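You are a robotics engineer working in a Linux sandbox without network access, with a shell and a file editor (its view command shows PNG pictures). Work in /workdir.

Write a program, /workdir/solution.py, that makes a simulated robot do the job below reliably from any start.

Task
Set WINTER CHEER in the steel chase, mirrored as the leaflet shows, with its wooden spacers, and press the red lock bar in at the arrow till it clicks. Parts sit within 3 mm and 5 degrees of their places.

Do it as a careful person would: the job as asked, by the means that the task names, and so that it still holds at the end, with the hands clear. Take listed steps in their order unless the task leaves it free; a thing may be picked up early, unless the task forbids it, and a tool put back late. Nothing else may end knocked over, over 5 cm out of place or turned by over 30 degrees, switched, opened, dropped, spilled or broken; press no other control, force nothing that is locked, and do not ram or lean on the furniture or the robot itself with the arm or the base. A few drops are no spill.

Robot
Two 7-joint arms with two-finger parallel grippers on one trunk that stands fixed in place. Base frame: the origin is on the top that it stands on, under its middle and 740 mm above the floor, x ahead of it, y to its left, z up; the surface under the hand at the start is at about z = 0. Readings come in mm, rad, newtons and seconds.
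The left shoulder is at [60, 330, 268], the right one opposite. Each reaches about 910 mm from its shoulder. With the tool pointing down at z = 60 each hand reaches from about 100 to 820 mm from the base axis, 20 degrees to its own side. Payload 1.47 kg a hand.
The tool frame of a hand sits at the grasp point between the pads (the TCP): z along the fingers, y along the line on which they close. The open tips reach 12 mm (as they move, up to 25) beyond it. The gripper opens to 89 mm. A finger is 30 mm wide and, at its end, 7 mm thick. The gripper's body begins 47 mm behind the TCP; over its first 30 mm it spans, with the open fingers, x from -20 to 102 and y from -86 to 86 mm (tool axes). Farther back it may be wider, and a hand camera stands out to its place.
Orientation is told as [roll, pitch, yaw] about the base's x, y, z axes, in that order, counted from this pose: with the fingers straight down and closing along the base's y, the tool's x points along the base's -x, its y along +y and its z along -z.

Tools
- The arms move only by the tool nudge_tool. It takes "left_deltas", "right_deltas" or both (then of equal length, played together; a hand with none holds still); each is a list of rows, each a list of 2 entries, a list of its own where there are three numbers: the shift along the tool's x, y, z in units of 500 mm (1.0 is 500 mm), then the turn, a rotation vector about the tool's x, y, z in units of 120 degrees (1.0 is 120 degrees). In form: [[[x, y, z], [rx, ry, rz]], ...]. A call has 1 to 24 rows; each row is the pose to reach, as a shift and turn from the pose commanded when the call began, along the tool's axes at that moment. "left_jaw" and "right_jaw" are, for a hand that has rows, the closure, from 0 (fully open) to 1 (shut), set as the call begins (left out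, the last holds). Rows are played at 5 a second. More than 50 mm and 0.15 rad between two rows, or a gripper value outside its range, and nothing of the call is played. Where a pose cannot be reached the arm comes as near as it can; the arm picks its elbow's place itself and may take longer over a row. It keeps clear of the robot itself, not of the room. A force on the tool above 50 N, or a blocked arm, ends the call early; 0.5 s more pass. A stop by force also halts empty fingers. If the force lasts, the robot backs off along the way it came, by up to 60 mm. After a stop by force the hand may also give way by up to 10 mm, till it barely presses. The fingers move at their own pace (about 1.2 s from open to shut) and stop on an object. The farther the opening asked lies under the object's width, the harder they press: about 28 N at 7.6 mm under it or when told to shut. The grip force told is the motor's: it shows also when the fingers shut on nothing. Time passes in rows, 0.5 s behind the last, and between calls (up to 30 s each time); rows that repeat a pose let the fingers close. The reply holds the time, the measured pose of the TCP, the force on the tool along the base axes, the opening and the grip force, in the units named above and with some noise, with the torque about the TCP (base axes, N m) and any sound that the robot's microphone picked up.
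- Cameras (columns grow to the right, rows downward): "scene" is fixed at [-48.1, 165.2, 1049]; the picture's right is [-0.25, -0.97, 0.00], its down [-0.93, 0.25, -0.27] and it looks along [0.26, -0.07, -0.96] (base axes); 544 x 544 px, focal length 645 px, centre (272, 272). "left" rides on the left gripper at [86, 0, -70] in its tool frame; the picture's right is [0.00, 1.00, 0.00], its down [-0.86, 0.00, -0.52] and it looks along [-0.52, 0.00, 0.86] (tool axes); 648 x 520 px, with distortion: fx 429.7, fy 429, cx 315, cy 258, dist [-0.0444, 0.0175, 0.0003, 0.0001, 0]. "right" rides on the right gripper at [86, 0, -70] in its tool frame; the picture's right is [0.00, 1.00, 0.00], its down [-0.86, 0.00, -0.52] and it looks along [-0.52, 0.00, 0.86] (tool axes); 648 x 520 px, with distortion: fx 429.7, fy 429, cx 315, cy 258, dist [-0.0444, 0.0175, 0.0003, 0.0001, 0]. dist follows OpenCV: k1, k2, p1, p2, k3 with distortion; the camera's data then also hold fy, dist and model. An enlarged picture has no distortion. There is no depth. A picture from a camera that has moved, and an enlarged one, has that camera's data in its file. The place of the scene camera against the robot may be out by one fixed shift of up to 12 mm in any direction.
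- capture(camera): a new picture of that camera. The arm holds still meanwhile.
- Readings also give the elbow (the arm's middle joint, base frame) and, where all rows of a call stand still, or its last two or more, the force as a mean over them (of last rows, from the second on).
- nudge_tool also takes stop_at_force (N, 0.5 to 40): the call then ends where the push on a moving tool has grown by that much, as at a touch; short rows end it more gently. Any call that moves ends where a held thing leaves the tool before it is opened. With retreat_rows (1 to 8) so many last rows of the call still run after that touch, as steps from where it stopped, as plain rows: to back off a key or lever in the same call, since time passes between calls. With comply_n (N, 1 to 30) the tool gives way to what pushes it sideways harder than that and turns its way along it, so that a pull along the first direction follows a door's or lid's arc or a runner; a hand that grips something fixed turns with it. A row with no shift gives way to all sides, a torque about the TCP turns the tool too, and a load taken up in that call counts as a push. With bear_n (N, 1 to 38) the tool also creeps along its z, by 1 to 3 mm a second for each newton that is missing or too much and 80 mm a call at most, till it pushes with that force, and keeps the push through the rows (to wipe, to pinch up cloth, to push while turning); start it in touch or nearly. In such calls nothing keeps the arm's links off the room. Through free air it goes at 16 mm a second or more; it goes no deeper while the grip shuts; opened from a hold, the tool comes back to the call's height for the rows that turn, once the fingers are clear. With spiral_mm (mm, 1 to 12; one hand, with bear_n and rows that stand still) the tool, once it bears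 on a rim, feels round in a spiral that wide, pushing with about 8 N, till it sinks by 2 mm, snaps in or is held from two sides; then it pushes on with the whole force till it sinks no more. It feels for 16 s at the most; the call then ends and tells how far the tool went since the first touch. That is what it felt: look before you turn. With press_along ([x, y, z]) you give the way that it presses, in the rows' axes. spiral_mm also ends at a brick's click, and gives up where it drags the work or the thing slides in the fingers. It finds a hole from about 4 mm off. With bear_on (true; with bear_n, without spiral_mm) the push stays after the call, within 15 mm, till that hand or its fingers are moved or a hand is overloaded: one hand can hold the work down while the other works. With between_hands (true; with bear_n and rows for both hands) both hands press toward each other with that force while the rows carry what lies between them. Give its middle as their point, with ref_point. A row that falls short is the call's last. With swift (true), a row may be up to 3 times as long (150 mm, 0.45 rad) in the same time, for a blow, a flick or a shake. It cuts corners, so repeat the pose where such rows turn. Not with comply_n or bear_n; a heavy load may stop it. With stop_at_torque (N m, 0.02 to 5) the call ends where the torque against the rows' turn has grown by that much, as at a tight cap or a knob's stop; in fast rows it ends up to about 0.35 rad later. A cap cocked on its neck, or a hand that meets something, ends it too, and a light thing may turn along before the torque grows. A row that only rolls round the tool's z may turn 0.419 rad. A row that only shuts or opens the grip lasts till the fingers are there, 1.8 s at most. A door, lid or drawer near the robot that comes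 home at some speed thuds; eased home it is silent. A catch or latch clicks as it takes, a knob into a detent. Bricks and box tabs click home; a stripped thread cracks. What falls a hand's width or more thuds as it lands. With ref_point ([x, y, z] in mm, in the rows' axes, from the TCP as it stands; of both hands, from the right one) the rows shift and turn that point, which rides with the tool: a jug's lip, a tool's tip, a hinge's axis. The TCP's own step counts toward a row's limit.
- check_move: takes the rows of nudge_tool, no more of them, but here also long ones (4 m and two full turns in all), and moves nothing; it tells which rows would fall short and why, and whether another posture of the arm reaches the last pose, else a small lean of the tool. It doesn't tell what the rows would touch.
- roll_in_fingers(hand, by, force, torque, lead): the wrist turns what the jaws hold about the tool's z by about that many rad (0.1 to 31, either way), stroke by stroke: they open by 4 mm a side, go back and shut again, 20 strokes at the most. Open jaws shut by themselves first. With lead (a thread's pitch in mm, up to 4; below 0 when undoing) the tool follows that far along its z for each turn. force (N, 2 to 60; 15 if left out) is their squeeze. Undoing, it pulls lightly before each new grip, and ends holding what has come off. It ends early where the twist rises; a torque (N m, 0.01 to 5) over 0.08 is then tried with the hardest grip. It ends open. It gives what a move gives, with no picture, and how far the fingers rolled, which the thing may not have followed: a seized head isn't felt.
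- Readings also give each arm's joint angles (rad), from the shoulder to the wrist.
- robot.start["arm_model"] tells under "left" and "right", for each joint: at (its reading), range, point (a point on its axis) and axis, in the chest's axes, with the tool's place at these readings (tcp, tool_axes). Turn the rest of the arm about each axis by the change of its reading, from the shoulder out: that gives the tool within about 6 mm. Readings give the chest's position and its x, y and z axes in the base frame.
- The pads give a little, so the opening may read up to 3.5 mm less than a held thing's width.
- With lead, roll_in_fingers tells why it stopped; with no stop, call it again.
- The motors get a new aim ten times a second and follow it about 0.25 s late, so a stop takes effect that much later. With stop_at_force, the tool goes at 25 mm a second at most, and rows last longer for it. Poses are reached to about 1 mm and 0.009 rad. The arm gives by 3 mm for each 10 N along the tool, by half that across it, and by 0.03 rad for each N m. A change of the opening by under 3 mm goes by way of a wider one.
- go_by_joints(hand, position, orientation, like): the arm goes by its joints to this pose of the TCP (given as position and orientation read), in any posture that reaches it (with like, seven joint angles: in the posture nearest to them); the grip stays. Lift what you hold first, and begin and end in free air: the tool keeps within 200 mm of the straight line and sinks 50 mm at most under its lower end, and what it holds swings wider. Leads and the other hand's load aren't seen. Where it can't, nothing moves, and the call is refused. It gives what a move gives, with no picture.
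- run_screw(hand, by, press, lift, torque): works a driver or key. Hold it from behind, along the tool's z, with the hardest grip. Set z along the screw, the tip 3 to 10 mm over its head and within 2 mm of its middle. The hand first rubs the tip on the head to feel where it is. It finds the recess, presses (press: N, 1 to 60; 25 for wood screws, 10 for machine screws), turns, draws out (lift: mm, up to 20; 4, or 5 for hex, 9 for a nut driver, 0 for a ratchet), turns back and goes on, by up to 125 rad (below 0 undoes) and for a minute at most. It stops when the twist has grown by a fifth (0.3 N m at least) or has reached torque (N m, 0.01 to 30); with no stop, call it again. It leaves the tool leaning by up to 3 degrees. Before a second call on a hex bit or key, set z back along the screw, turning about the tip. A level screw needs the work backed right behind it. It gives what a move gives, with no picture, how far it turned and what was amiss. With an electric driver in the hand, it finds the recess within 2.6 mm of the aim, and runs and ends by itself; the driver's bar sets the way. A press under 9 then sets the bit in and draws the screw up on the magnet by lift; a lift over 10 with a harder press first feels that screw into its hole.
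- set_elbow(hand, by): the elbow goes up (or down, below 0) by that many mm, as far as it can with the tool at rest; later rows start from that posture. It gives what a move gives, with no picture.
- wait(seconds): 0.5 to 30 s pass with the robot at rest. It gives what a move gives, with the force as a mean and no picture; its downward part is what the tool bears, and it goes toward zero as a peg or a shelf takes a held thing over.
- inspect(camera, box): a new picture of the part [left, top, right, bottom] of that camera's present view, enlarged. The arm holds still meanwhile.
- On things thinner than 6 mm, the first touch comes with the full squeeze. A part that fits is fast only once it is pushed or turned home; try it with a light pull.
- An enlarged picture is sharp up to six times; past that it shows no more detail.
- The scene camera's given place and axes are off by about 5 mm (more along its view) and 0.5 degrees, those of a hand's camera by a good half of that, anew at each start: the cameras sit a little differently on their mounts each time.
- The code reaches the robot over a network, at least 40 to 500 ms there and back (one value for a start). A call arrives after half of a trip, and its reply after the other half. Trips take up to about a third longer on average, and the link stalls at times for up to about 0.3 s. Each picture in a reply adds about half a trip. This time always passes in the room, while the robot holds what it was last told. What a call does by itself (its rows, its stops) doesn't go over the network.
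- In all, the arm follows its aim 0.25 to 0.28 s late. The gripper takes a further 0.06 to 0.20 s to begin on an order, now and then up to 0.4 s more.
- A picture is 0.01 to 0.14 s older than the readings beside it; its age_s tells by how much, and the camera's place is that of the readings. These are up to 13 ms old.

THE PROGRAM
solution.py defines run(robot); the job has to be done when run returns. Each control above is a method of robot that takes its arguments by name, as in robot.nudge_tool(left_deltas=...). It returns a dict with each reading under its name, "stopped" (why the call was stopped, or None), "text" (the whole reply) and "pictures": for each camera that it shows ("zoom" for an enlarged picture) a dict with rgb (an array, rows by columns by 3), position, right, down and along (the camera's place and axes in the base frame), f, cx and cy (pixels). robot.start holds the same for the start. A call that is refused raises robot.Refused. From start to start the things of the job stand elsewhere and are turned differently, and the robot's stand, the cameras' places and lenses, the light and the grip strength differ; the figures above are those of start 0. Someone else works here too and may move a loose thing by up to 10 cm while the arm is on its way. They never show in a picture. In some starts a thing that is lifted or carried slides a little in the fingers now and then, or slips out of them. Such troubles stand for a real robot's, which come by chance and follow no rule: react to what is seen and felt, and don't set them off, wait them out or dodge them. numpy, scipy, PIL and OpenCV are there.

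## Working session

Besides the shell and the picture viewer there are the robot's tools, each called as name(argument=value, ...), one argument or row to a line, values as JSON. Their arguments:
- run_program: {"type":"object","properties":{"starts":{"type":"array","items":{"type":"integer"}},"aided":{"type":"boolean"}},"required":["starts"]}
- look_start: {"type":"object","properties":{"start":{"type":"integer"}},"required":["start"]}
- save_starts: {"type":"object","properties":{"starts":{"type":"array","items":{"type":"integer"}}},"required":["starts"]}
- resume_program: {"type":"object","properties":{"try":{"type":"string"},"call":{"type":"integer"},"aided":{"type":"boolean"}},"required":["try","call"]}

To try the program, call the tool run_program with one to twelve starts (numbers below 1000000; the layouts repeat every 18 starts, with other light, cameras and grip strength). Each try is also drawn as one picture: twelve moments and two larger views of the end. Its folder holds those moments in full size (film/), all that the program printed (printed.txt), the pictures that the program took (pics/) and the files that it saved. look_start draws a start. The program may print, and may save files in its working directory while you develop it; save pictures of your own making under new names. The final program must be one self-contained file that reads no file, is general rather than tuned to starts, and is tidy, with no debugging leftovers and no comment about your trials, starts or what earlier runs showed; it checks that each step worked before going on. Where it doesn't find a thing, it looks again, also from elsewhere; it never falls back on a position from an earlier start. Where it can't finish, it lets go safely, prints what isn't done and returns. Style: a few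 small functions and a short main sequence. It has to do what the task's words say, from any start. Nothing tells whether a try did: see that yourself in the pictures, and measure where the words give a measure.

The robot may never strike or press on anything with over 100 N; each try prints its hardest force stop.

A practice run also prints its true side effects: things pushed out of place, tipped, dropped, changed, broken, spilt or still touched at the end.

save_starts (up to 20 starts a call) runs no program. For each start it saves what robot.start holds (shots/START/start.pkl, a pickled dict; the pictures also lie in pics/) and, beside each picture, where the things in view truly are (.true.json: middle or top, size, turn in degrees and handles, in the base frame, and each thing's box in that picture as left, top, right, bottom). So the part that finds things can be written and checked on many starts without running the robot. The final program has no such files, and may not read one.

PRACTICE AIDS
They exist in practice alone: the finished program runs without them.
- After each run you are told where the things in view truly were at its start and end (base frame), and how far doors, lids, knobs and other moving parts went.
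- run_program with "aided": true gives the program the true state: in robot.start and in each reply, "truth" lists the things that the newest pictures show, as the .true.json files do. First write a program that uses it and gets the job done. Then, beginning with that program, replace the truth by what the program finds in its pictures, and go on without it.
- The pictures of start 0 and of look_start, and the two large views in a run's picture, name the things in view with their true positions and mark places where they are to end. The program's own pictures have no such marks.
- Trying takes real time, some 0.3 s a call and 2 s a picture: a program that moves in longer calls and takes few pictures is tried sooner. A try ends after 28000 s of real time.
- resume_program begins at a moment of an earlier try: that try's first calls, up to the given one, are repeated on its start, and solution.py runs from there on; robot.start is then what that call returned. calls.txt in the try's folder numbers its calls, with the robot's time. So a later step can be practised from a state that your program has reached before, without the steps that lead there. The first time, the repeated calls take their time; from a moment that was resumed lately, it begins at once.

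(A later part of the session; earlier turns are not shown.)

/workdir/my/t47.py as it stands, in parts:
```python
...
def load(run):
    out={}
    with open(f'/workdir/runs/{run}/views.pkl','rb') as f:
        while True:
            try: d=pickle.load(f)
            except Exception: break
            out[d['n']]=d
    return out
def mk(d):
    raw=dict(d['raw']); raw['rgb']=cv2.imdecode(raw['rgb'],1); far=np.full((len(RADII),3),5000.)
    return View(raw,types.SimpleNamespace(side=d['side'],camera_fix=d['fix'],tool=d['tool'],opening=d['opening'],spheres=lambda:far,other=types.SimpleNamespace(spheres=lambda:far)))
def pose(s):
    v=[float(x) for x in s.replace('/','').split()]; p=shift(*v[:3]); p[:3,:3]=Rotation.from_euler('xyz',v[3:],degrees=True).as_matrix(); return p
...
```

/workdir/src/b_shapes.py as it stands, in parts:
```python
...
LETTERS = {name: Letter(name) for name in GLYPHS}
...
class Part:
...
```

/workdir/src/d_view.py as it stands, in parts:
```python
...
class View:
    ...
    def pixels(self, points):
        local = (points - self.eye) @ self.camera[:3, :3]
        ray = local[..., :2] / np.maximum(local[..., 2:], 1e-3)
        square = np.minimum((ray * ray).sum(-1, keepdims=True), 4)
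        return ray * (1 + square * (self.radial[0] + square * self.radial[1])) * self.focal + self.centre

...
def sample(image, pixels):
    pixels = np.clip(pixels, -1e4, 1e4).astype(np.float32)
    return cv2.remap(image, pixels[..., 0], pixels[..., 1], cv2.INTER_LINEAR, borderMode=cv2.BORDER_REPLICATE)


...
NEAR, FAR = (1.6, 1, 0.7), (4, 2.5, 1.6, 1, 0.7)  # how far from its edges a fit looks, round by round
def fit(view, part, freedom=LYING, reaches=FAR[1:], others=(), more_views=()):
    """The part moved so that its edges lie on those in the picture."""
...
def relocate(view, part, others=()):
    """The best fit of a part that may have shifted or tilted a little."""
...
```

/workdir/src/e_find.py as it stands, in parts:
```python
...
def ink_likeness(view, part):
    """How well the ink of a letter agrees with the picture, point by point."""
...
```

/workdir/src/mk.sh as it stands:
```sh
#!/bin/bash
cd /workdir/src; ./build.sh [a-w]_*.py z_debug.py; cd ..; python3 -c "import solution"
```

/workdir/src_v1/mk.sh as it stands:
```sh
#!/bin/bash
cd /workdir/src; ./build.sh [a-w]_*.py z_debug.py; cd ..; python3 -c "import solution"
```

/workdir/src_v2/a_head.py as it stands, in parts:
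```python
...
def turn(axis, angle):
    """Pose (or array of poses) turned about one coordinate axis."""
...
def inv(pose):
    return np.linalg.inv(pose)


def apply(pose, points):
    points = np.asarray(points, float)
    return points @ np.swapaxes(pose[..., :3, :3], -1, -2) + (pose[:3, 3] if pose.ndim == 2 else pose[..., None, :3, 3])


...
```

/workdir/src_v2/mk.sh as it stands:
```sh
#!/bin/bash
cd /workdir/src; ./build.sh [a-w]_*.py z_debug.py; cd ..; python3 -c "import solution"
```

run_program(
  starts=[165,171,169,170,156,161],
  aided=true,
)

```text
start 165: the program ran to its end; ended at 95 s after 57 calls; force stops 0; side effects: none; picture: runs/038_start165/film.png
truly, at the start (base frame, mm): steel chase middle [262.0, 40.0, 8.0], turned -90.0 degrees; letter w block middle [525.0, -276.0, 10.0], turned 71.0 degrees; letter i block middle [201.0, -108.0, 12.0], turned 107.0 degrees; letter n block middle [324.0, -310.0, 11.0], turned -16.0 degrees; letter t block middle [109.0, -36.0, 10.0], turned -172.0 degrees; letter e block middle [340.0, 206.0, 12.0], turned -171.0 degrees; letter r block middle [182.0, -235.0, 12.0], turned -85.0 degrees; spacing block middle [198.0, 197.0, 9.0], turned 60.0 degrees; letter c block middle [278.0, -240.0, 12.0], turned 4.0 degrees; letter h block middle [417.0, 123.0, 12.0], turned 29.0 degrees; letter e block middle [481.0, 309.0, 10.0], turned -109.0 degrees; letter e block middle [385.0, -258.0, 12.0], turned 155.0 degrees; letter r block middle [66.0, 119.0, 10.0], turned -76.0 degrees; spacing block middle [414.0, 51.0, 9.0], turned 144.0 degrees; spacing bar middle [365.0, 43.0, 8.0], turned -88.0 degrees; lock bar middle [348.0, 353.0, 10.0], turned 97.0 degrees
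truly, at the end (base frame, mm): steel chase middle [262.0, 40.0, 8.0], turned -90.0 degrees; letter w block middle [525.0, -276.0, 10.0], turned 71.0 degrees; letter i block middle [201.0, -108.0, 12.0], turned 107.0 degrees; letter n block middle [324.0, -310.0, 11.0], turned -16.0 degrees; letter t block middle [109.0, -36.0, 10.0], turned -172.0 degrees; letter e block middle [340.0, 206.0, 12.0], turned -171.0 degrees; letter r block middle [182.0, -235.0, 12.0], turned -85.0 degrees; spacing block middle [198.0, 197.0, 9.0], turned 60.0 degrees; letter c block middle [278.0, -240.0, 12.0], turned 4.0 degrees; letter h block middle [417.0, 123.0, 12.0], turned 29.0 degrees; letter e block middle [481.0, 309.0, 10.0], turned -109.0 degrees; letter e block middle [385.0, -258.0, 12.0], turned 155.0 degrees; letter r block middle [66.0, 119.0, 10.0], turned -76.0 degrees; spacing block middle [414.0, 51.0, 9.0], turned 144.0 degrees; spacing bar middle [365.0, 43.0, 8.0], turned -88.0 degrees; lock bar middle [348.0, 353.0, 10.0], turned 97.0 degrees

start 171: the program ran to its end; ended at 73 s after 39 calls; force stops 0; side effects: none; picture: runs/038_start171/film.png
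truly, at the start (base frame, mm): steel chase middle [321.0, -23.0, 8.0], turned -91.0 degrees; letter w block middle [429.0, -249.0, 12.0], turned 80.0 degrees; letter i block middle [488.0, 30.0, 12.0], turned 56.0 degrees; letter n block middle [194.0, -341.0, 10.0], turned -174.0 degrees; letter t block middle [168.0, -139.0, 10.0], turned 76.0 degrees; letter e block middle [323.0, 157.0, 12.0], turned -88.0 degrees; letter r block middle [264.0, -370.0, 10.0], turned 99.0 degrees; spacing block middle [179.0, 164.0, 7.0], turned 105.0 degrees; letter c block middle [527.0, -288.0, 10.0], turned 45.0 degrees; letter h block middle [434.0, 128.0, 12.0], turned -68.0 degrees; letter e block middle [533.0, 256.0, 10.0], turned -37.0 degrees; letter e block middle [310.0, -288.0, 12.0], turned -97.0 degrees; letter r block middle [405.0, 218.0, 12.0], turned -99.0 degrees; spacing block middle [251.0, -172.0, 9.0], turned 94.0 degrees; spacing bar middle [426.0, 4.0, 8.0], turned -94.0 degrees; lock bar middle [392.0, 304.0, 10.0], turned -100.0 degrees
truly, at the end (base frame, mm): steel chase middle [321.0, -23.0, 8.0], turned -91.0 degrees; letter w block middle [429.0, -249.0, 12.0], turned 80.0 degrees; letter i block middle [488.0, 30.0, 12.0], turned 56.0 degrees; letter n block middle [194.0, -341.0, 10.0], turned -174.0 degrees; letter t block middle [168.0, -139.0, 10.0], turned 76.0 degrees; letter e block middle [323.0, 157.0, 12.0], turned -88.0 degrees; letter r block middle [264.0, -370.0, 10.0], turned 99.0 degrees; spacing block middle [179.0, 164.0, 7.0], turned 105.0 degrees; letter c block middle [527.0, -288.0, 10.0], turned 45.0 degrees; letter h block middle [434.0, 128.0, 12.0], turned -68.0 degrees; letter e block middle [533.0, 256.0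, 10.0], turned -37.0 degrees; letter e block middle [310.0, -288.0, 12.0], turned -97.0 degrees; letter r block middle [405.0, 218.0, 12.0], turned -99.0 degrees; spacing block middle [251.0, -172.0, 9.0], turned 94.0 degrees; spacing bar middle [426.0, 4.0, 8.0], turned -94.0 degrees; lock bar middle [392.0, 304.0, 10.0], turned -100.0 degrees

start 169: the program ran to its end; ended at 88 s after 53 calls; force stops 0; side effects: none; picture: runs/038_start169/film.png
truly, at the start (base frame, mm): steel chase middle [270.0, -60.0, 8.0], turned -89.0 degrees; letter w block middle [306.0, -301.0, 12.0], turned 132.0 degrees; letter i block middle [412.0, 153.0, 12.0], turned 51.0 degrees; letter n block middle [61.0, -169.0, 10.0], turned 63.0 degrees; letter t block middle [424.0, -168.0, 12.0], turned -90.0 degrees; letter e block middle [171.0, 266.0, 12.0], turned 112.0 degrees; letter r block middle [224.0, -363.0, 12.0], turned -163.0 degrees; spacing block middle [442.0, 2.0, 9.0], turned -70.0 degrees; letter c block middle [435.0, -49.0, 12.0], turned -175.0 degrees; letter h block middle [191.0, 83.0, 12.0], turned 0.0 degrees; letter e block middle [362.0, 83.0, 12.0], turned -8.0 degrees; letter e block middle [467.0, -356.0, 11.0], turned 127.0 degrees; letter r block middle [152.0, -172.0, 11.0], turned -110.0 degrees; spacing block middle [284.0, -236.0, 9.0], turned -66.0 degrees; spacing bar middle [386.0, -50.0, 8.0], turned -95.0 degrees; lock bar middle [341.0, 200.0, 10.0], turned -19.0 degrees
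truly, at the end (base frame, mm): steel chase middle [270.0, -60.0, 8.0], turned -89.0 degrees; letter w block middle [306.0, -301.0, 12.0], turned 132.0 degrees; letter i block middle [412.0, 153.0, 12.0], turned 51.0 degrees; letter n block middle [61.0, -169.0, 10.0], turned 63.0 degrees; letter t block middle [424.0, -168.0, 12.0], turned -90.0 degrees; letter r block middle [224.0, -363.0, 12.0], turned -163.0 degrees; spacing block middle [442.0, 2.0, 9.0], turned -70.0 degrees; letter c block middle [435.0, -49.0, 12.0], turned -175.0 degrees; letter h block middle [191.0, 83.0, 12.0], turned 0.0 degrees; letter e block middle [362.0, 83.0, 12.0], turned -8.0 degrees; letter e block middle [467.0, -356.0, 11.0], turned 127.0 degrees; letter r block middle [152.0, -172.0, 11.0], turned -110.0 degrees; spacing block middle [284.0, -236.0, 9.0], turned -66.0 degrees; spacing bar middle [386.0, -50.0, 8.0], turned -95.0 degrees; lock bar middle [341.0, 200.0, 10.0], turned -19.0 degrees; letter m block middle [221.0, -279.0, 12.0], turned -93.0 degrees

start 170: the program ran to its end; ended at 87 s after 44 calls; force stops 0; side effects: none; picture: runs/038_start170/film.png
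truly, at the start (base frame, mm): steel chase middle [275.0, -9.0, 8.0], turned -89.0 degrees; letter w block middle [321.0, -326.0, 12.0], turned -42.0 degrees; letter i block middle [272.0, 212.0, 12.0], turned -174.0 degrees; letter n block middle [129.0, -9.0, 10.0], turned 52.0 degrees; letter t block middle [183.0, -162.0, 10.0], turned 124.0 degrees; letter e block middle [119.0, 64.0, 10.0], turned 177.0 degrees; letter r block middle [495.0, -356.0, 11.0], turned 165.0 degrees; spacing block middle [52.0, 106.0, 7.0], turned 142.0 degrees; letter c block middle [401.0, -260.0, 12.0], turned 111.0 degrees; letter h block middle [444.0, -114.0, 12.0], turned -177.0 degrees; letter e block middle [357.0, 286.0, 12.0], turned -122.0 degrees; letter e block middle [541.0, -298.0, 10.0], turned 84.0 degrees; letter r block middle [534.0, 282.0, 10.0], turned -58.0 degrees; spacing block middle [301.0, -155.0, 9.0], turned -26.0 degrees; spacing bar middle [458.0, 5.0, 8.0], turned 61.0 degrees; lock bar middle [327.0, 182.0, 10.0], turned -10.0 degrees
truly, at the end (base frame, mm): steel chase middle [275.0, -9.0, 8.0], turned -89.0 degrees; letter w block middle [321.0, -326.0, 12.0], turned -42.0 degrees; letter i block middle [272.0, 212.0, 12.0], turned -174.0 degrees; letter n block middle [129.0, -9.0, 10.0], turned 52.0 degrees; letter t block middle [183.0, -162.0, 10.0], turned 124.0 degrees; letter e block middle [119.0, 64.0, 10.0], turned 177.0 degrees; letter r block middle [495.0, -356.0, 11.0], turned 165.0 degrees; spacing block middle [52.0, 106.0, 7.0], turned 142.0 degrees; letter h block middle [444.0, -114.0, 12.0], turned -177.0 degrees; letter e block middle [357.0, 286.0, 12.0], turned -122.0 degrees; letter e block middle [541.0, -298.0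, 10.0], turned 84.0 degrees; letter r block middle [534.0, 282.0, 10.0], turned -58.0 degrees; spacing block middle [301.0, -155.0, 9.0], turned -26.0 degrees; spacing bar middle [458.0, 5.0, 8.0], turned 61.0 degrees; lock bar middle [327.0, 182.0, 10.0], turned -10.0 degrees; letter m block middle [271.0, -229.0, 12.0], turned -93.0 degrees

start 156: the program ran to its end; ended at 81 s after 49 calls; force stops 0; side effects: none; picture: runs/038_start156/film.png
truly, at the start (base frame, mm): steel chase middle [303.0, -85.0, 8.0], turned -92.0 degrees; letter w block middle [334.0, -337.0, 12.0], turned -99.0 degrees; letter i block middle [370.0, 159.0, 12.0], turned -37.0 degrees; letter n block middle [84.0, -89.0, 10.0], turned 42.0 degrees; letter t block middle [340.0, -259.0, 12.0], turned 40.0 degrees; letter e block middle [191.0, -215.0, 10.0], turned 37.0 degrees; letter r block middle [527.0, -443.0, 10.0], turned -122.0 degrees; spacing block middle [417.0, -33.0, 9.0], turned -59.0 degrees; letter c block middle [508.0, -374.0, 11.0], turned 70.0 degrees; letter h block middle [484.0, 46.0, 12.0], turned 50.0 degrees; letter e block middle [433.0, 120.0, 12.0], turned 17.0 degrees; letter e block middle [268.0, -454.0, 11.0], turned -22.0 degrees; letter r block middle [93.0, 74.0, 10.0], turned 67.0 degrees; spacing block middle [184.0, -284.0, 7.0], turned 97.0 degrees; spacing bar middle [488.0, -178.0, 8.0], turned -82.0 degrees; lock bar middle [387.0, 57.0, 10.0], turned 94.0 degrees
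truly, at the end (base frame, mm): steel chase middle [303.0, -85.0, 8.0], turned -92.0 degrees; letter w block middle [334.0, -337.0, 12.0], turned -99.0 degrees; letter i block middle [370.0, 159.0, 12.0], turned -37.0 degrees; letter n block middle [84.0, -89.0, 10.0], turned 42.0 degrees; letter t block middle [340.0, -259.0, 12.0], turned 40.0 degrees; letter e block middle [191.0, -215.0, 10.0], turned 37.0 degrees; letter r block middle [527.0, -443.0, 10.0], turned -122.0 degrees; spacing block middle [417.0, -33.0, 9.0], turned -59.0 degrees; letter c block middle [508.0, -374.0, 11.0], turned 70.0 degrees; letter h block middle [484.0, 46.0, 12.0], turned 50.0 degrees; letter e block middle [433.0, 120.0, 12.0], turned 17.0 degrees; letter e block middle [268.0, -454.0, 11.0], turned -22.0 degrees; letter r block middle [93.0, 74.0, 10.0], turned 67.0 degrees; spacing block middle [184.0, -284.0, 7.0], turned 97.0 degrees; spacing bar middle [488.0, -178.0, 8.0], turned -82.0 degrees; lock bar middle [387.0, 57.0, 10.0], turned 94.0 degrees

start 161: the program ran to its end; ended at 94 s after 58 calls; force stops 0; side effects: none; picture: runs/038_start161/film.png
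truly, at the start (base frame, mm): steel chase middle [250.0, -5.0, 8.0], turned -79.0 degrees; letter w block middle [87.0, -204.0, 10.0], turned 10.0 degrees; letter i block middle [422.0, 81.0, 12.0], turned 57.0 degrees; letter n block middle [290.0, -300.0, 11.0], turned 66.0 degrees; letter t block middle [429.0, -240.0, 12.0], turned -176.0 degrees; letter e block middle [340.0, 250.0, 12.0], turned 96.0 degrees; letter r block middle [372.0, -173.0, 12.0], turned 62.0 degrees; spacing block middle [405.0, 272.0, 9.0], turned -123.0 degrees; letter c block middle [148.0, 175.0, 10.0], turned 19.0 degrees; letter h block middle [273.0, 153.0, 12.0], turned 139.0 degrees; letter e block middle [115.0, 244.0, 10.0], turned -50.0 degrees; letter e block middle [88.0, -133.0, 10.0], turned -179.0 degrees; letter r block middle [62.0, 119.0, 10.0], turned -120.0 degrees; spacing block middle [304.0, -150.0, 9.0], turned 64.0 degrees; spacing bar middle [369.0, 59.0, 8.0], turned 87.0 degrees; lock bar middle [402.0, 348.0, 10.0], turned -101.0 degrees
truly, at the end (base frame, mm): steel chase middle [250.0, -5.0, 8.0], turned -79.0 degrees; letter w block middle [87.0, -204.0, 10.0], turned 10.0 degrees; letter i block middle [422.0, 81.0, 12.0], turned 57.0 degrees; letter n block middle [290.0, -300.0, 11.0], turned 66.0 degrees; letter t block middle [429.0, -240.0, 12.0], turned -176.0 degrees; letter r block middle [372.0, -173.0, 12.0], turned 62.0 degrees; letter c block middle [148.0, 175.0, 10.0], turned 19.0 degrees; letter h block middle [273.0, 153.0, 12.0], turned 139.0 degrees; letter e block middle [115.0, 244.0, 10.0], turned -50.0 degrees; letter e block middle [88.0, -133.0, 10.0], turned -179.0 degrees; letter r block middle [62.0, 119.0, 10.0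], turned -120.0 degrees; spacing block middle [304.0, -150.0, 9.0], turned 64.0 degrees; spacing bar middle [369.0, 59.0, 8.0], turned 87.0 degrees; letter m block middle [221.0, -179.0, 12.0], turned -93.0 degrees; letter f block middle [378.0, -117.0, 12.0], turned -89.0 degrees; leaflet middle [578.0, 45.0, 131.0], turned -91.0 degrees
```

```bash
cd /workdir; src/mk.sh; cd my; cat > t48.py <<'EOF'
from t47 import *
from PIL import Image
data=[]
for run in sorted(glob.glob('/workdir/runs/038*')):
    pose0,ns=pickle.load(open(run+'/n.pkl','rb')); V=load(run.split('/')[-1])
    for n in ns:
        v=mk(V[n]); p=relocate(v,Part(LETTERS['N'],pose0)); data.append((run[-3:],v,p))
def rect(v,p,z=23,res=0.1):
    xs=np.arange(-14,14.01,res); ys=np.arange(22,-22.01,-res)
    g=np.stack(np.meshgrid(xs,ys,[z]),-1)[:,:,0]
    return sample(v.rgb,v.pixels(apply(p.pose,g)))
if __name__=='__main__':
    ims=[]
    for s,v,p in data:
        a=fit(v,p,reaches=NEAR); b=fit(v,Part(p.shape,p.pose@turn(Z,np.pi)),reaches=NEAR)
        print(s,round(p.score,2),apply(inv(p.pose),v.eye).round(),'ink',round(ink_likeness(v,a),3),round(ink_likeness(v,a)-ink_likeness(v,b),4),'score',round(a.score-b.score,4))
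        ims.append(rect(v,p))
    ims=ims[::2][:18]; ims+=[ims[0]*0]*(-len(ims)%6)
    Image.fromarray(np.vstack([np.hstack(ims[i:i+6]) for i in range(0,len(ims),6)])).save('a.png')
EOF
python3 t48.py
```

```text
156 0.95 [-93.  -4. 171.] ink 0.815 -0.0056 score 0.0074
156 0.85 [-61. -71. 172.] ink 0.803 -0.0073 score 0.0393
156 0.92 [  7. -92. 173.] ink 0.832 0.0256 score -0.0007
156 0.92 [ 83. -86. 153.] ink 0.77 0.0148 score 0.0403
156 0.95 [ 93.   0. 172.] ink 0.799 0.0181 score 0.0476
156 0.88 [ 59.  61. 163.] ink 0.83 0.0224 score 0.0263
161 0.96 [-27.  83. 159.] ink 0.905 -0.0135 score 0.0093
161 0.91 [-74.  35. 162.] ink 0.717 -0.0232 score -0.0345
161 0.94 [-69. -34. 165.] ink 0.719 -0.0226 score 0.0221
161 0.94 [-18. -78. 162.] ink 0.846 0.014 score 0.0197
161 0.96 [ 42. -76. 158.] ink 0.84 0.0338 score 0.0397
161 0.92 [ 89. -28. 154.] ink 0.816 0.0286 score 0.0478
161 0.94 [ 88.  39. 152.] ink 0.846 0.0335 score 0.0565
161 0.93 [ 45.  85. 160.] ink 0.861 0.0315 score 0.0216
165 0.96 [-85. -19. 164.] ink 0.856 -0.0043 score 0.0151
165 0.93 [-42. -70. 168.] ink 0.838 0.0043 score 0.0052
165 0.92 [ 25. -84. 164.] ink 0.812 0.016 score -0.004
165 0.93 [ 77. -30. 167.] ink 0.762 0.0218 score 0.0165
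165 0.94 [ 83.  30. 163.] ink 0.819 0.0229 score 0.038
165 0.91 [ 41.  81. 162.] ink 0.892 0.0377 score 0.0028
165 0.95 [-27.  88. 161.] ink 0.912 -0.0051 score 0.0187
165 0.89 [-80.  50. 161.] ink 0.897 0.0011 score 0.0056
169 0.9 [-43.  75. 166.] ink 0.89 -0.0104 score 0.0241
169 0.94 [-85.  25. 165.] ink 0.859 -0.0032 score 0.0121
169 0.97 [-23. -85. 167.] ink 0.879 0.0146 score 0.0359
169 0.94 [ 37. -79. 166.] ink 0.852 0.0216 score 0.0189
169 0.91 [ 83. -29. 165.] ink 0.822 0.0145 score 0.0251
169 0.92 [ 78.  39. 166.] ink 0.842 0.0144 score 0.0491
169 0.98 [ 25.  82. 167.] ink 0.884 0.0089 score 0.0234
170 0.4 [-46. 128. 126.] ink 0.584 0.049 score 0.0432
170 0.95 [ -4. -89. 167.] ink 0.824 0.0278 score -0.0024
170 0.88 [ 55. -72. 167.] ink 0.81 0.0249 score 0.0308
170 0.93 [ 91. -11. 165.] ink 0.824 0.0103 score 0.0325
170 0.96 [ 10.  89. 166.] ink 0.866 0.0165 score 0.0256
171 0.92 [ 68.  57. 168.] ink 0.793 0.0313 score 0.0218
171 0.9 [-58.  67. 168.] ink 0.777 -0.0122 score 0.022
171 0.96 [-90.  13. 167.] ink 0.825 -0.0078 score 0.0116
171 0.87 [-72. -55. 167.] ink 0.842 -0.0078 score 0.0047
```

View /workdir/my/a.png

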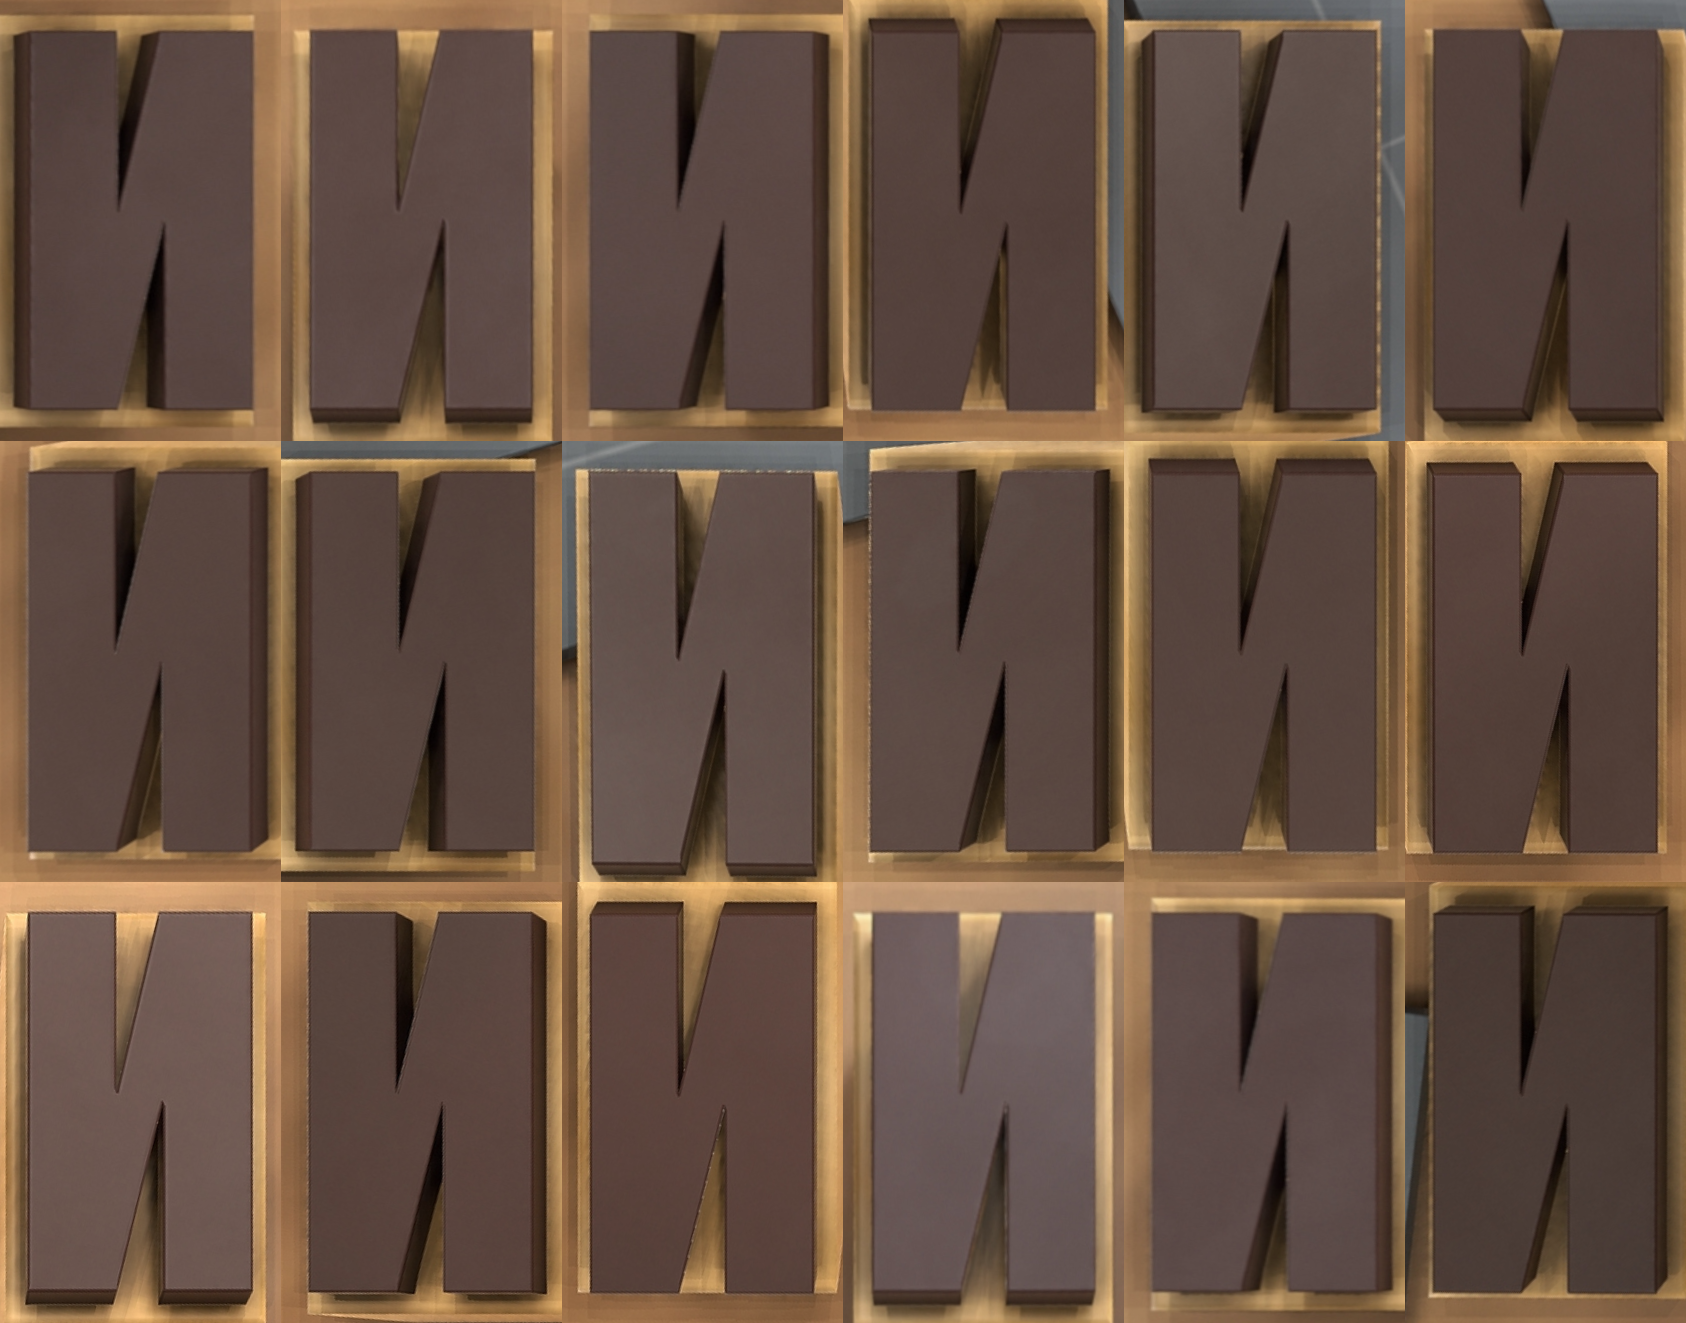

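```bash
cd /workdir; ls src my | head -100; wc -l src/*.py; cat src/mk.sh src/strip.sh
```

```text
my:
FIX3.pkl
G.pkl
H.pkl
a.png
ch.png
drift.pkl
e1.py
e2.py
ed.py
ev.sh
fake.py
geo.py
kin0.py
leaf.png
lib0.py
mont.py
pm.py
pv.py
r1.pkl
r2.pkl
rows0.pkl
rows10.pkl
scenes0.png
scenes1.png
scenes2.png
st.py
sv.py
t1.py
t10.py
t11.py
t12.py
t13.py
t14.py
t15.py
t16.py
t2.py
t20.py
t21.py
t22.py
t23.py
t24.py
t25.py
t26.py
t27.py
t28.py
t29.py
t3.py
t30.py
t31.py
t32.py
t33.py
t34.py
t35.py
t36.py
t4.py
t40.py
t41.py
t42.py
t43.py
t44.py
t45.py
t46.py
t47.py
t48.py
t5.py
t6.py
t7.py
t8.py
t9.py
tab.py
views.py

src:
a_head.py
b_shapes.py
build.sh
c_arm.py
d_view.py
e_find.py
f_plan.py
g_hand.py
h_job.py
mk.sh
mkc.sh
strip.sh
x_chaos.py
x_find.py
x_probe.py
x_refuse.py
x_shapes.py
x_show.py
x_survey.py
z_debug.py
   103 src/a_head.py
   186 src/b_shapes.py
   282 src/c_arm.py
   229 src/d_view.py
   374 src/e_find.py
   194 src/f_plan.py
   145 src/g_hand.py
   342 src/h_job.py
    27 src/x_chaos.py
     7 src/x_find.py
    14 src/x_probe.py
    33 src/x_refuse.py
    34 src/x_shapes.py
     2 src/x_show.py
    33 src/x_survey.py
    28 src/z_debug.py
  2033 total
#!/bin/bash
cd /workdir/src; ./build.sh [a-w]_*.py z_debug.py; cd ..; python3 -c "import solution"
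#!/bin/bash
cd /workdir/src; cat [a-w]_*.py | grep -v '#DEBUG$' > /workdir/solution.py; cd ..; python3 -c "import solution"; wc -l solution.py
```

```bash
cd /workdir; cat src/h_job.py
```

```text
# ---------------------------------------------------------------- setting the type

def row(shapes, y):
    """Places, in the chase's frame, of shapes set side by side from the end opposite the arrow."""
    ends = POCKET[X] - np.cumsum([shape.size[X] + 0.1 for shape in shapes])
    return [Part(shape, shift(end + shape.size[X] / 2, y, FLOOR)) for shape, end in zip(shapes, ends)]


SLOTS = (row([BAR], 0) + row([LETTERS[name] for name in "WINTER"], 30.2)
         + row([SPACER, *(LETTERS[name] for name in "CHEER"), SPACER], -30.2)
         + [Part(LOCK, shift(0.3 - POCKET[X], 0, FLOOR))])
NEEDED = [slot.shape for slot in SLOTS]
TRIES = 16  # for each slot
PATIENCE = 5400  # seconds for the whole job
HOVER, FLUSH = 14, 2  # how far above a part a press begins, and how near to its right height it has to end
SLACK = np.array([14, 8])  # gaps along and across a row that later parts close as they are set


def the_chase(bench):
    look_for(bench, [CHASE])
    return bench.known(CHASE)[0]


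def sits_in(part, chase, slot, slack):
    """Whether a part is the right one for a slot and sits within the allowed distance and angle."""
    offset = inv(chase.pose @ slot.pose) @ part.pose
    error = untwist(offset @ turn(Z, np.pi) if part.shape.symmetric and offset[X, X] < 0 else offset)
    error[:2] -= np.clip(error[:2], -slack, slack)
    return part.shape is slot.shape and norm(error[:3]) < 2.7 and norm(error[3:]) < np.radians(4.5)


def movable(bench):
    return [part for part in bench.loose if part.shape.upright in NEEDED]


def on_chase(bench):
    """The loose parts that lie in the chase or on it."""
    to_chase, half = inv(the_chase(bench).pose), CHASE.size[:2] / 2 - 2
    return [part for part in movable(bench) if (abs(apply(to_chase, part.outline)[:, :2]) < half).all(1).any()]


def strays(bench):
    """The parts on the chase that are in no slot of theirs."""
    return [part for part in on_chase(bench) if not any(sits_in(part, the_chase(bench), slot, SLACK) for slot in SLOTS)]


def measure_chase(bench, view):
    """Fit the chase anew; the parts that are set go with it."""
    chase = the_chase(bench)
    found = fit(view, chase, (9, 9, 3, 0.03, 0.03, 0.3), (6, 4, 2.5, 1.6, 1, 0.7), bench.beside(chase))
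    found = level_out(bench, view, found, bench.beside(chase))
    log('chase', pp(found), 'change', ps(inv(chase.pose) @ found.pose), versus(None, found))  #DEBUG
    if found.support < 0.55:
        bench.forget(chase)
        raise Trouble("the chase is not where it was")
    chase.pose = found.pose
    bench.placed = [Part(slot.shape, chase.pose @ slot.pose) for slot in SLOTS[:len(bench.placed)]]
    return chase


def check_slots(bench, slack):
    """Look into the chase, from several sides if need be. Gives the numbers of the slots whose part is not right."""
    doubtful = set(range(len(bench.placed)))
    for yaws in (range(8), (0, 1, 7), (3, 4, 5), (1, 2, 3), (5, 6, 7)):
        chase = the_chase(bench)
        tools = [aim(chase.top, 240, yaw_of(chase.pose) + k * np.pi / 4, 0.3) @ shift(x=-35) for k in yaws]
        if not (arm := go_to_one(bench.arms, tools)):
            continue
        view = arm.picture()
        measure_chase(bench, view)
        for number in sorted(doubtful):
            part = bench.placed[number]
            others = bench.beside(part)
            found = best_of(fit(view, part, LYING, reaches, others) for reaches in (NEAR, FAR))
            if found.score < SURE:
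                shifted = match(view, part.shape, part.pose @ shift(-SLACK[X] / 2), SLACK[Y], others=others)
                found = fit(view, shifted, others=others)
            log('slot', found.shape.name, ps(inv(part.pose) @ found.pose), found.likeness, found.support, versus(arm, found))  #DEBUG
            if found.score > SURE and sits_in(found, chase, SLOTS[number], slack):
                part.pose = found.pose
                doubtful.remove(number)
        if not doubtful:
            break
    return sorted(doubtful)


def review_chase(bench):
    """Take back into the loose parts all that follows a slot which is not right, unless a stray part may hide it."""
    wrong = check_slots(bench, SLACK * (1, len(bench.placed) < len(SLOTS) - 2))
    if wrong and not strays(bench):
        log('WRONG', wrong)  #DEBUG
        bench.dropped.update(SLOTS[number].shape for number in wrong)
        bench.loose += [part for number, part in enumerate(bench.placed) if number > wrong[0] and number not in wrong]
        bench.focus = bench.placed[wrong[0]].top
        del bench.placed[wrong[0]:]


def find_missing(bench):
    """If something has gone missing, look round once for the parts that are still to be set."""
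    if bench.focus is not None:
        with contextlib.suppress(Trouble):
            look_for(bench, NEEDED[len(bench.placed):], rounds=1)
        bench.focus = None


def within_reach(bench, pose):
    """Whether the hands get to all open slots of the chase if it has this pose."""
    for slot in SLOTS[len(bench.placed):]:
        entry = pose @ slot.pose @ shift(-6, 6 * np.sign(slot.pose[Y, 3]), -FLOOR)
        if not any(reach(arm, entry @ grip.pose, grip.width + 8)
                   for arm in bench.arms for grip, *_ in setting_grips(slot.shape)):
            return False
    return True


def plan_slide(bench, chase):
    """The shortest free way to draw the chase, by its rim, to where the hands get to its slots; or None."""
    width = CHASE.size[X] / 2 - POCKET[X]
    grips = [[grip_at(x, y, FLOOR + 2, yaw + bool(x) * np.pi / 2, width)] for yaw in (0, np.pi)
             for x, y in (POCKET + width / 2) * [(1, 0), (-1, 0), (0, 1), (0, -1)]]
    options = list(pick_options(bench, chase, grips))
    obstacles = [bench.room] + [part for part in bench.loose if part is not chase]
    for length, angle in grid(range(20, 121, 10), np.radians(range(0, 360, 20))):
        way = np.linspace(0, length * turn(Z, angle)[:3, X], int(length / 10) + 1)
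        swept = np.concatenate([chase.outline + step for step in way[1:]])
        ends = [shift(*step) @ chase.pose for step in way[-2:]]
        ahead = [plan for plan in options if way[1] @ (chase.pose @ plan.grip.pose - chase.pose)[:3, 3] > 0]
        free = all(thing.distance(swept).min() > 8 for thing in obstacles)
        if free and all(within_reach(bench, end) for end in ends):
            if plan := cheapest(with_target(plan, ends[1]) for plan in ahead):
                return plan
    return None


def slide_chase(plan):
    """Draw the chase to its target, with the leading side raised so that it passes the mat's edge."""
    arm, chase, raised = plan.arm, plan.part, shift(z=3.5)
    start, end = chase.pose @ plan.grip.pose, plan.target @ plan.grip.pose
    log('SLIDE', arm.side, ps(chase.pose), ps(plan.target), ps(plan.grip.pose))  #DEBUG
    arm.set_opening(plan.opening)
    arm.travel(plan.joints)
    if arm.move(start, row_length=3, stop_at_force=TOUCH):
        arm.set_opening(plan.grip.width - 10)
    if is_held(plan):
        arm.move(raised @ start, rest=2)
        arm.move(raised @ end, row_length=3, stop_at_force=3 * TOUCH)
        arm.move(inv(raised) @ arm.commanded)
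        chase.pose = shift(*(arm.tool - start)[:2, 3]) @ chase.pose
    let_go(plan)


def way_in(bench, plan, slot):
    """Offsets from the slot by which the held part goes down beside its neighbours and then closes up to them."""
    if slot.shape is BAR:
        return [(-3, -0.4, 11), (-3, -0.4, 1), (-0.4, -0.4, 1)]
    to_chase = inv(the_chase(bench).pose)
    gap = max([0] + [other.pose[X, 3] - (to_chase @ part.pose)[X, 3] for part, other in zip(bench.placed, SLOTS)
                     if slot.shape is LOCK or other.pose[Y, 3] == slot.pose[Y, 3]])
    if slot.shape is LOCK:
        return [(-5 - gap, 0, 26), (-5 - gap, 0, 10), (0.6, 0, 10), (0.2, 0, 9), (0.2, 0, 3.5)]
    side = np.sign(slot.pose[Y, 3])
    outward = side * (3.5 + max((side * apply(to_chase, bench.placed[0].corners)[:, Y]).max() - BAR.size[Y] / 2, 0))
    tips = apply(inv(plan.hold), finger_points(plan.grip.width, plan.grip.width))[:, Z].min()
    low = np.clip(OVER_BAR + 1.4 * (side > 0) - tips, 0.7, 4.3)  # beside the first row, a touch would drag the bar
    home = min(0.4, POCKET[X] - slot.corners[:, X].max() - 1.4)  # let go at the wall, it would tip off the bevel
    behind = max(-4 - gap, 3 - POCKET[X] - slot.corners[:, X].min())
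    return [(-6 - gap, outward, 26), (-6 - gap, outward, 11), (behind, 0, 10), (behind, 0, low), (home, 0, low)]


def lower_into(bench, plan, slot):
    """Lower the held part into its slot and let it go."""
    part, chase, place = plan.part, the_chase(bench), plan.target
    view = carry(plan, place @ shift(*way_in(bench, plan, slot)[0][:2], -FLOOR))
    seen = fit(view, chase, (0.5, 0.5, 0.2, 0.004, 0.004, 0.004), NEAR, [*bench.beside(chase), part])
    log('chase near', pp(seen), ps(inv(chase.pose) @ seen.pose))  #DEBUG
    if seen.support < 0.6:
        raise Trouble("the chase is not where it was")
    inside = False
    for _ in range(5):
        all(ease_to(plan, place @ shift(*offset)) for offset in way_in(bench, plan, slot)[-1 if inside else 0:])
        find_in_hand(plan)
        along, _, height, *tilt = untwist(inv(place) @ part.pose)
        log('at', ps(inv(place) @ part.pose))  #DEBUG
        closed_up = inside or (along > -2.5 and np.linalg.norm(tilt) < 0.04)
        inside = height < RIM - FLOOR - 1.3
        if inside and closed_up:
            return let_go(plan)
        if not inside:
            plan.arm.move(shift(z=26 - height) @ plan.arm.tool, row_length=7)
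            find_in_hand(plan)
    if bench.placed:  # the part before it may have toppled into the slot
        bench.lose(bench.placed.pop())
    raise Trouble(f"the {part.shape.name} does not go in")


def press(bench, tools, opening, until_click=False):
    """Press down, harder each time, to one of the tool poses. Gives by how much the finger tips stay above it."""
    if not (arm := go_to_one(bench.arms, [shift(z=HOVER) @ tool for tool in tools], opening)):
        raise Trouble("no arm gets to where it has to press")
    start = arm.commanded
    for force in (5, 10, 20):
        arm.move(shift(z=-HOVER - 7) @ start, row_length=0.8, stop_at_force=force)
        clicked = until_click and re.search("heard:.*(snap|click)", arm.reply["text"])
        height = 0 if clicked else arm.tool[Z, 3] - start[Z, 3] + HOVER
        log('pressed', force, bool(clicked), arm.tool[Z, 3] - start[Z, 3] + HOVER)  #DEBUG
        if clicked or (height < FLUSH and not until_click):
            break
    arm.move(start)
    return height


def seat(bench, part):
    """Press a part down in the next slot. It counts as set if the finger tips feel it at the right height."""
    place, shape = the_chase(bench).pose @ SLOTS[len(bench.placed)].pose, part.shape
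    part.pose = place @ shift((inv(place) @ part.pose)[X, 3])
    bench.placed.append(part)
    x, top, opening = min(shape.size[X] / 2 - FINGER_HALF - 3.5, 0), shape.solids[..., Z].max(), shape.size[Y] - 18
    tools = [part.pose @ grip_at(x, 0, top, yaw, opening).pose for yaw in (0, np.pi)]
    if shape is LOCK or not free_opening(bench, part, shift(z=FLUSH) @ tools[0], opening):
        return
    height = press(bench, tools, opening)
    if height > FLUSH:
        bench.note(replace(bench.placed.pop(), pose=shift(z=max(height, 3)) @ part.pose))
        raise Trouble(f"the {shape.name} does not go down")
    if height < -FLUSH:
        bench.lose(bench.placed.pop())
        raise Trouble(f"the {shape.name} does not stand in its slot")


def plan_next(bench, slot):
    """What to move for the slot's sake: a part that lies in its way, or the part that belongs there."""
    place = the_chase(bench).pose @ slot.pose
    low, high = slot.shape.boxes[0] + [(-5, 2, 2), (-2, -2, 12)]
    room = apply(place, grid(*[np.linspace(a, b, 2 + int((b - a) / 5)) for a, b in zip(low, high)]))
    grip = setting_grips(slot.shape)[0][-1]
    room = np.r_[room, apply(place @ shift(z=4) @ grip.pose, finger_points(grip.width, grip.width + 7))]
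    in_way = [part for part in movable(bench)
              if part in strays(bench) or part.distance(room).min() < 10 * isinstance(part.shape, Fallen)]
    parts = sorted(in_way, key=lambda part: (part.shape is slot.shape, -part.top[Z])) or bench.known(slot.shape)
    direct = len(in_way) < 2 and plan_direct(bench, [part for part in parts if part.shape is slot.shape], place)
    if direct:
        return direct, True
    others = [other for other in movable(bench) + bench.placed[-1:] if other not in parts]
    gaps = {other: other.distance(parts[0].outline).min() for other in others}
    crowd = on_chase(bench) + bench.placed[-1:] if in_way else []
    neighbours = [other for other in sorted(gaps, key=gaps.get) if gaps[other] < 12 or other in crowd]
    return plan_aside(bench, parts + neighbours, place), False


def advance(bench):
    """Make one move toward filling the next slot."""
    slot, chase = SLOTS[len(bench.placed)], the_chase(bench)
    look_for(bench, [slot.shape])
    for part in bench.loose:
        if sits_in(part, chase, slot, SLACK):
            bench.loose.remove(part)
            return seat(bench, part)
    if not within_reach(bench, chase.pose) and (plan := plan_slide(bench, chase)):
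        return slide_chase(plan)
    plan, direct = plan_next(bench, slot)
    if plan.part in bench.placed:
        bench.loose.append(bench.placed.pop())
    tool = plan.part.pose @ plan.grip.pose
    log('PLAN', pp(plan.part), plan.arm.side, ps(plan.grip.pose), plan.cost, 'direct' if direct else ps(plan.target))  #DEBUG
    try:
        pick_up(bench, plan)
        if direct:
            lower_into(bench, plan, slot)
        else:
            put_down(bench, plan)
    except Trouble:
        log('TROUBLE', __import__('sys').exc_info()[1])  #DEBUG
        bench.failed += [(plan.arm, tool)] * (GRIP_TRIES if "out of reach" in plan.arm.reply["text"] else 1)
        bench.doubt(plan.part)
        recover(bench, plan)
        raise
    if direct:
        seat(bench, plan.part)


def set_type(bench):
    """Fill the slots in their order, checking the chase before each move."""
    tries, reason = collections.Counter(), "it does not stay in its place"
    while (number := len(bench.placed)) < len(SLOTS):
        tries[number] += 1
        if tries[number] > TRIES or max(arm.reply["clock"] for arm in bench.arms) > PATIENCE:
            raise Trouble(reason)
        try:
            find_missing(bench)
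            review_chase(bench)
            find_missing(bench)
            advance(bench)
        except Trouble as trouble:
            log('TROUBLE2', trouble)  #DEBUG
            reason = str(trouble)
            tries[number] += 4 * isinstance(trouble, NotFound)


def press_lock(bench):
    """Press the lock bar down with shut fingers until it clicks home."""
    lock = the_chase(bench).pose @ SLOTS[-1].pose
    tools = [lock @ grip_at(7, 0, LOCK.size[Z], yaw, 0).pose for yaw in (np.pi / 2, -np.pi / 2)]
    if abs(press(bench, tools, 0, until_click=True)) > FLUSH:
        raise Trouble("the lock bar does not click home")


def survey(bench):
    """Find the room's limits and all the parts, and calibrate the hand cameras."""
    insist(measure_room, bench)
    with contextlib.suppress(Trouble):
        look_for(bench, [CHASE, *NEEDED, *set(LETTERS.values()) - set(NEEDED)], rounds=2)
    for arm in bench.arms:
        insist(calibrate_camera, bench, arm)


def final_check(bench):
    if wrong := check_slots(bench, slack=0):
        raise Trouble("not seen in place: " + ", ".join(SLOTS[number].shape.name for number in wrong))


def insist(step, *arguments):
    """Take a step, up to three times."""
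    for _ in range(2):
        with contextlib.suppress(Trouble):
            return step(*arguments)
    return step(*arguments)


def run(robot):
    bench = Bench(robot)
    try:
        survey(bench)
        pickle.dump((vars(bench.room), [(p.shape.name, p.pose) for p in bench.loose], [a.camera_fix for a in bench.arms]), open('bench.pkl', 'wb'))  #DEBUG
        set_type(bench)
        insist(press_lock, bench)
        final_check(bench)
    except Trouble as trouble:
        left = ", ".join(slot.shape.name for slot in SLOTS[len(bench.placed):])
        print(f"Not done: {trouble}." + (f" Still to be set and locked: {left}." if left else ""))
    for arm in bench.arms:
        with contextlib.suppress(Trouble):
            arm.park()
```

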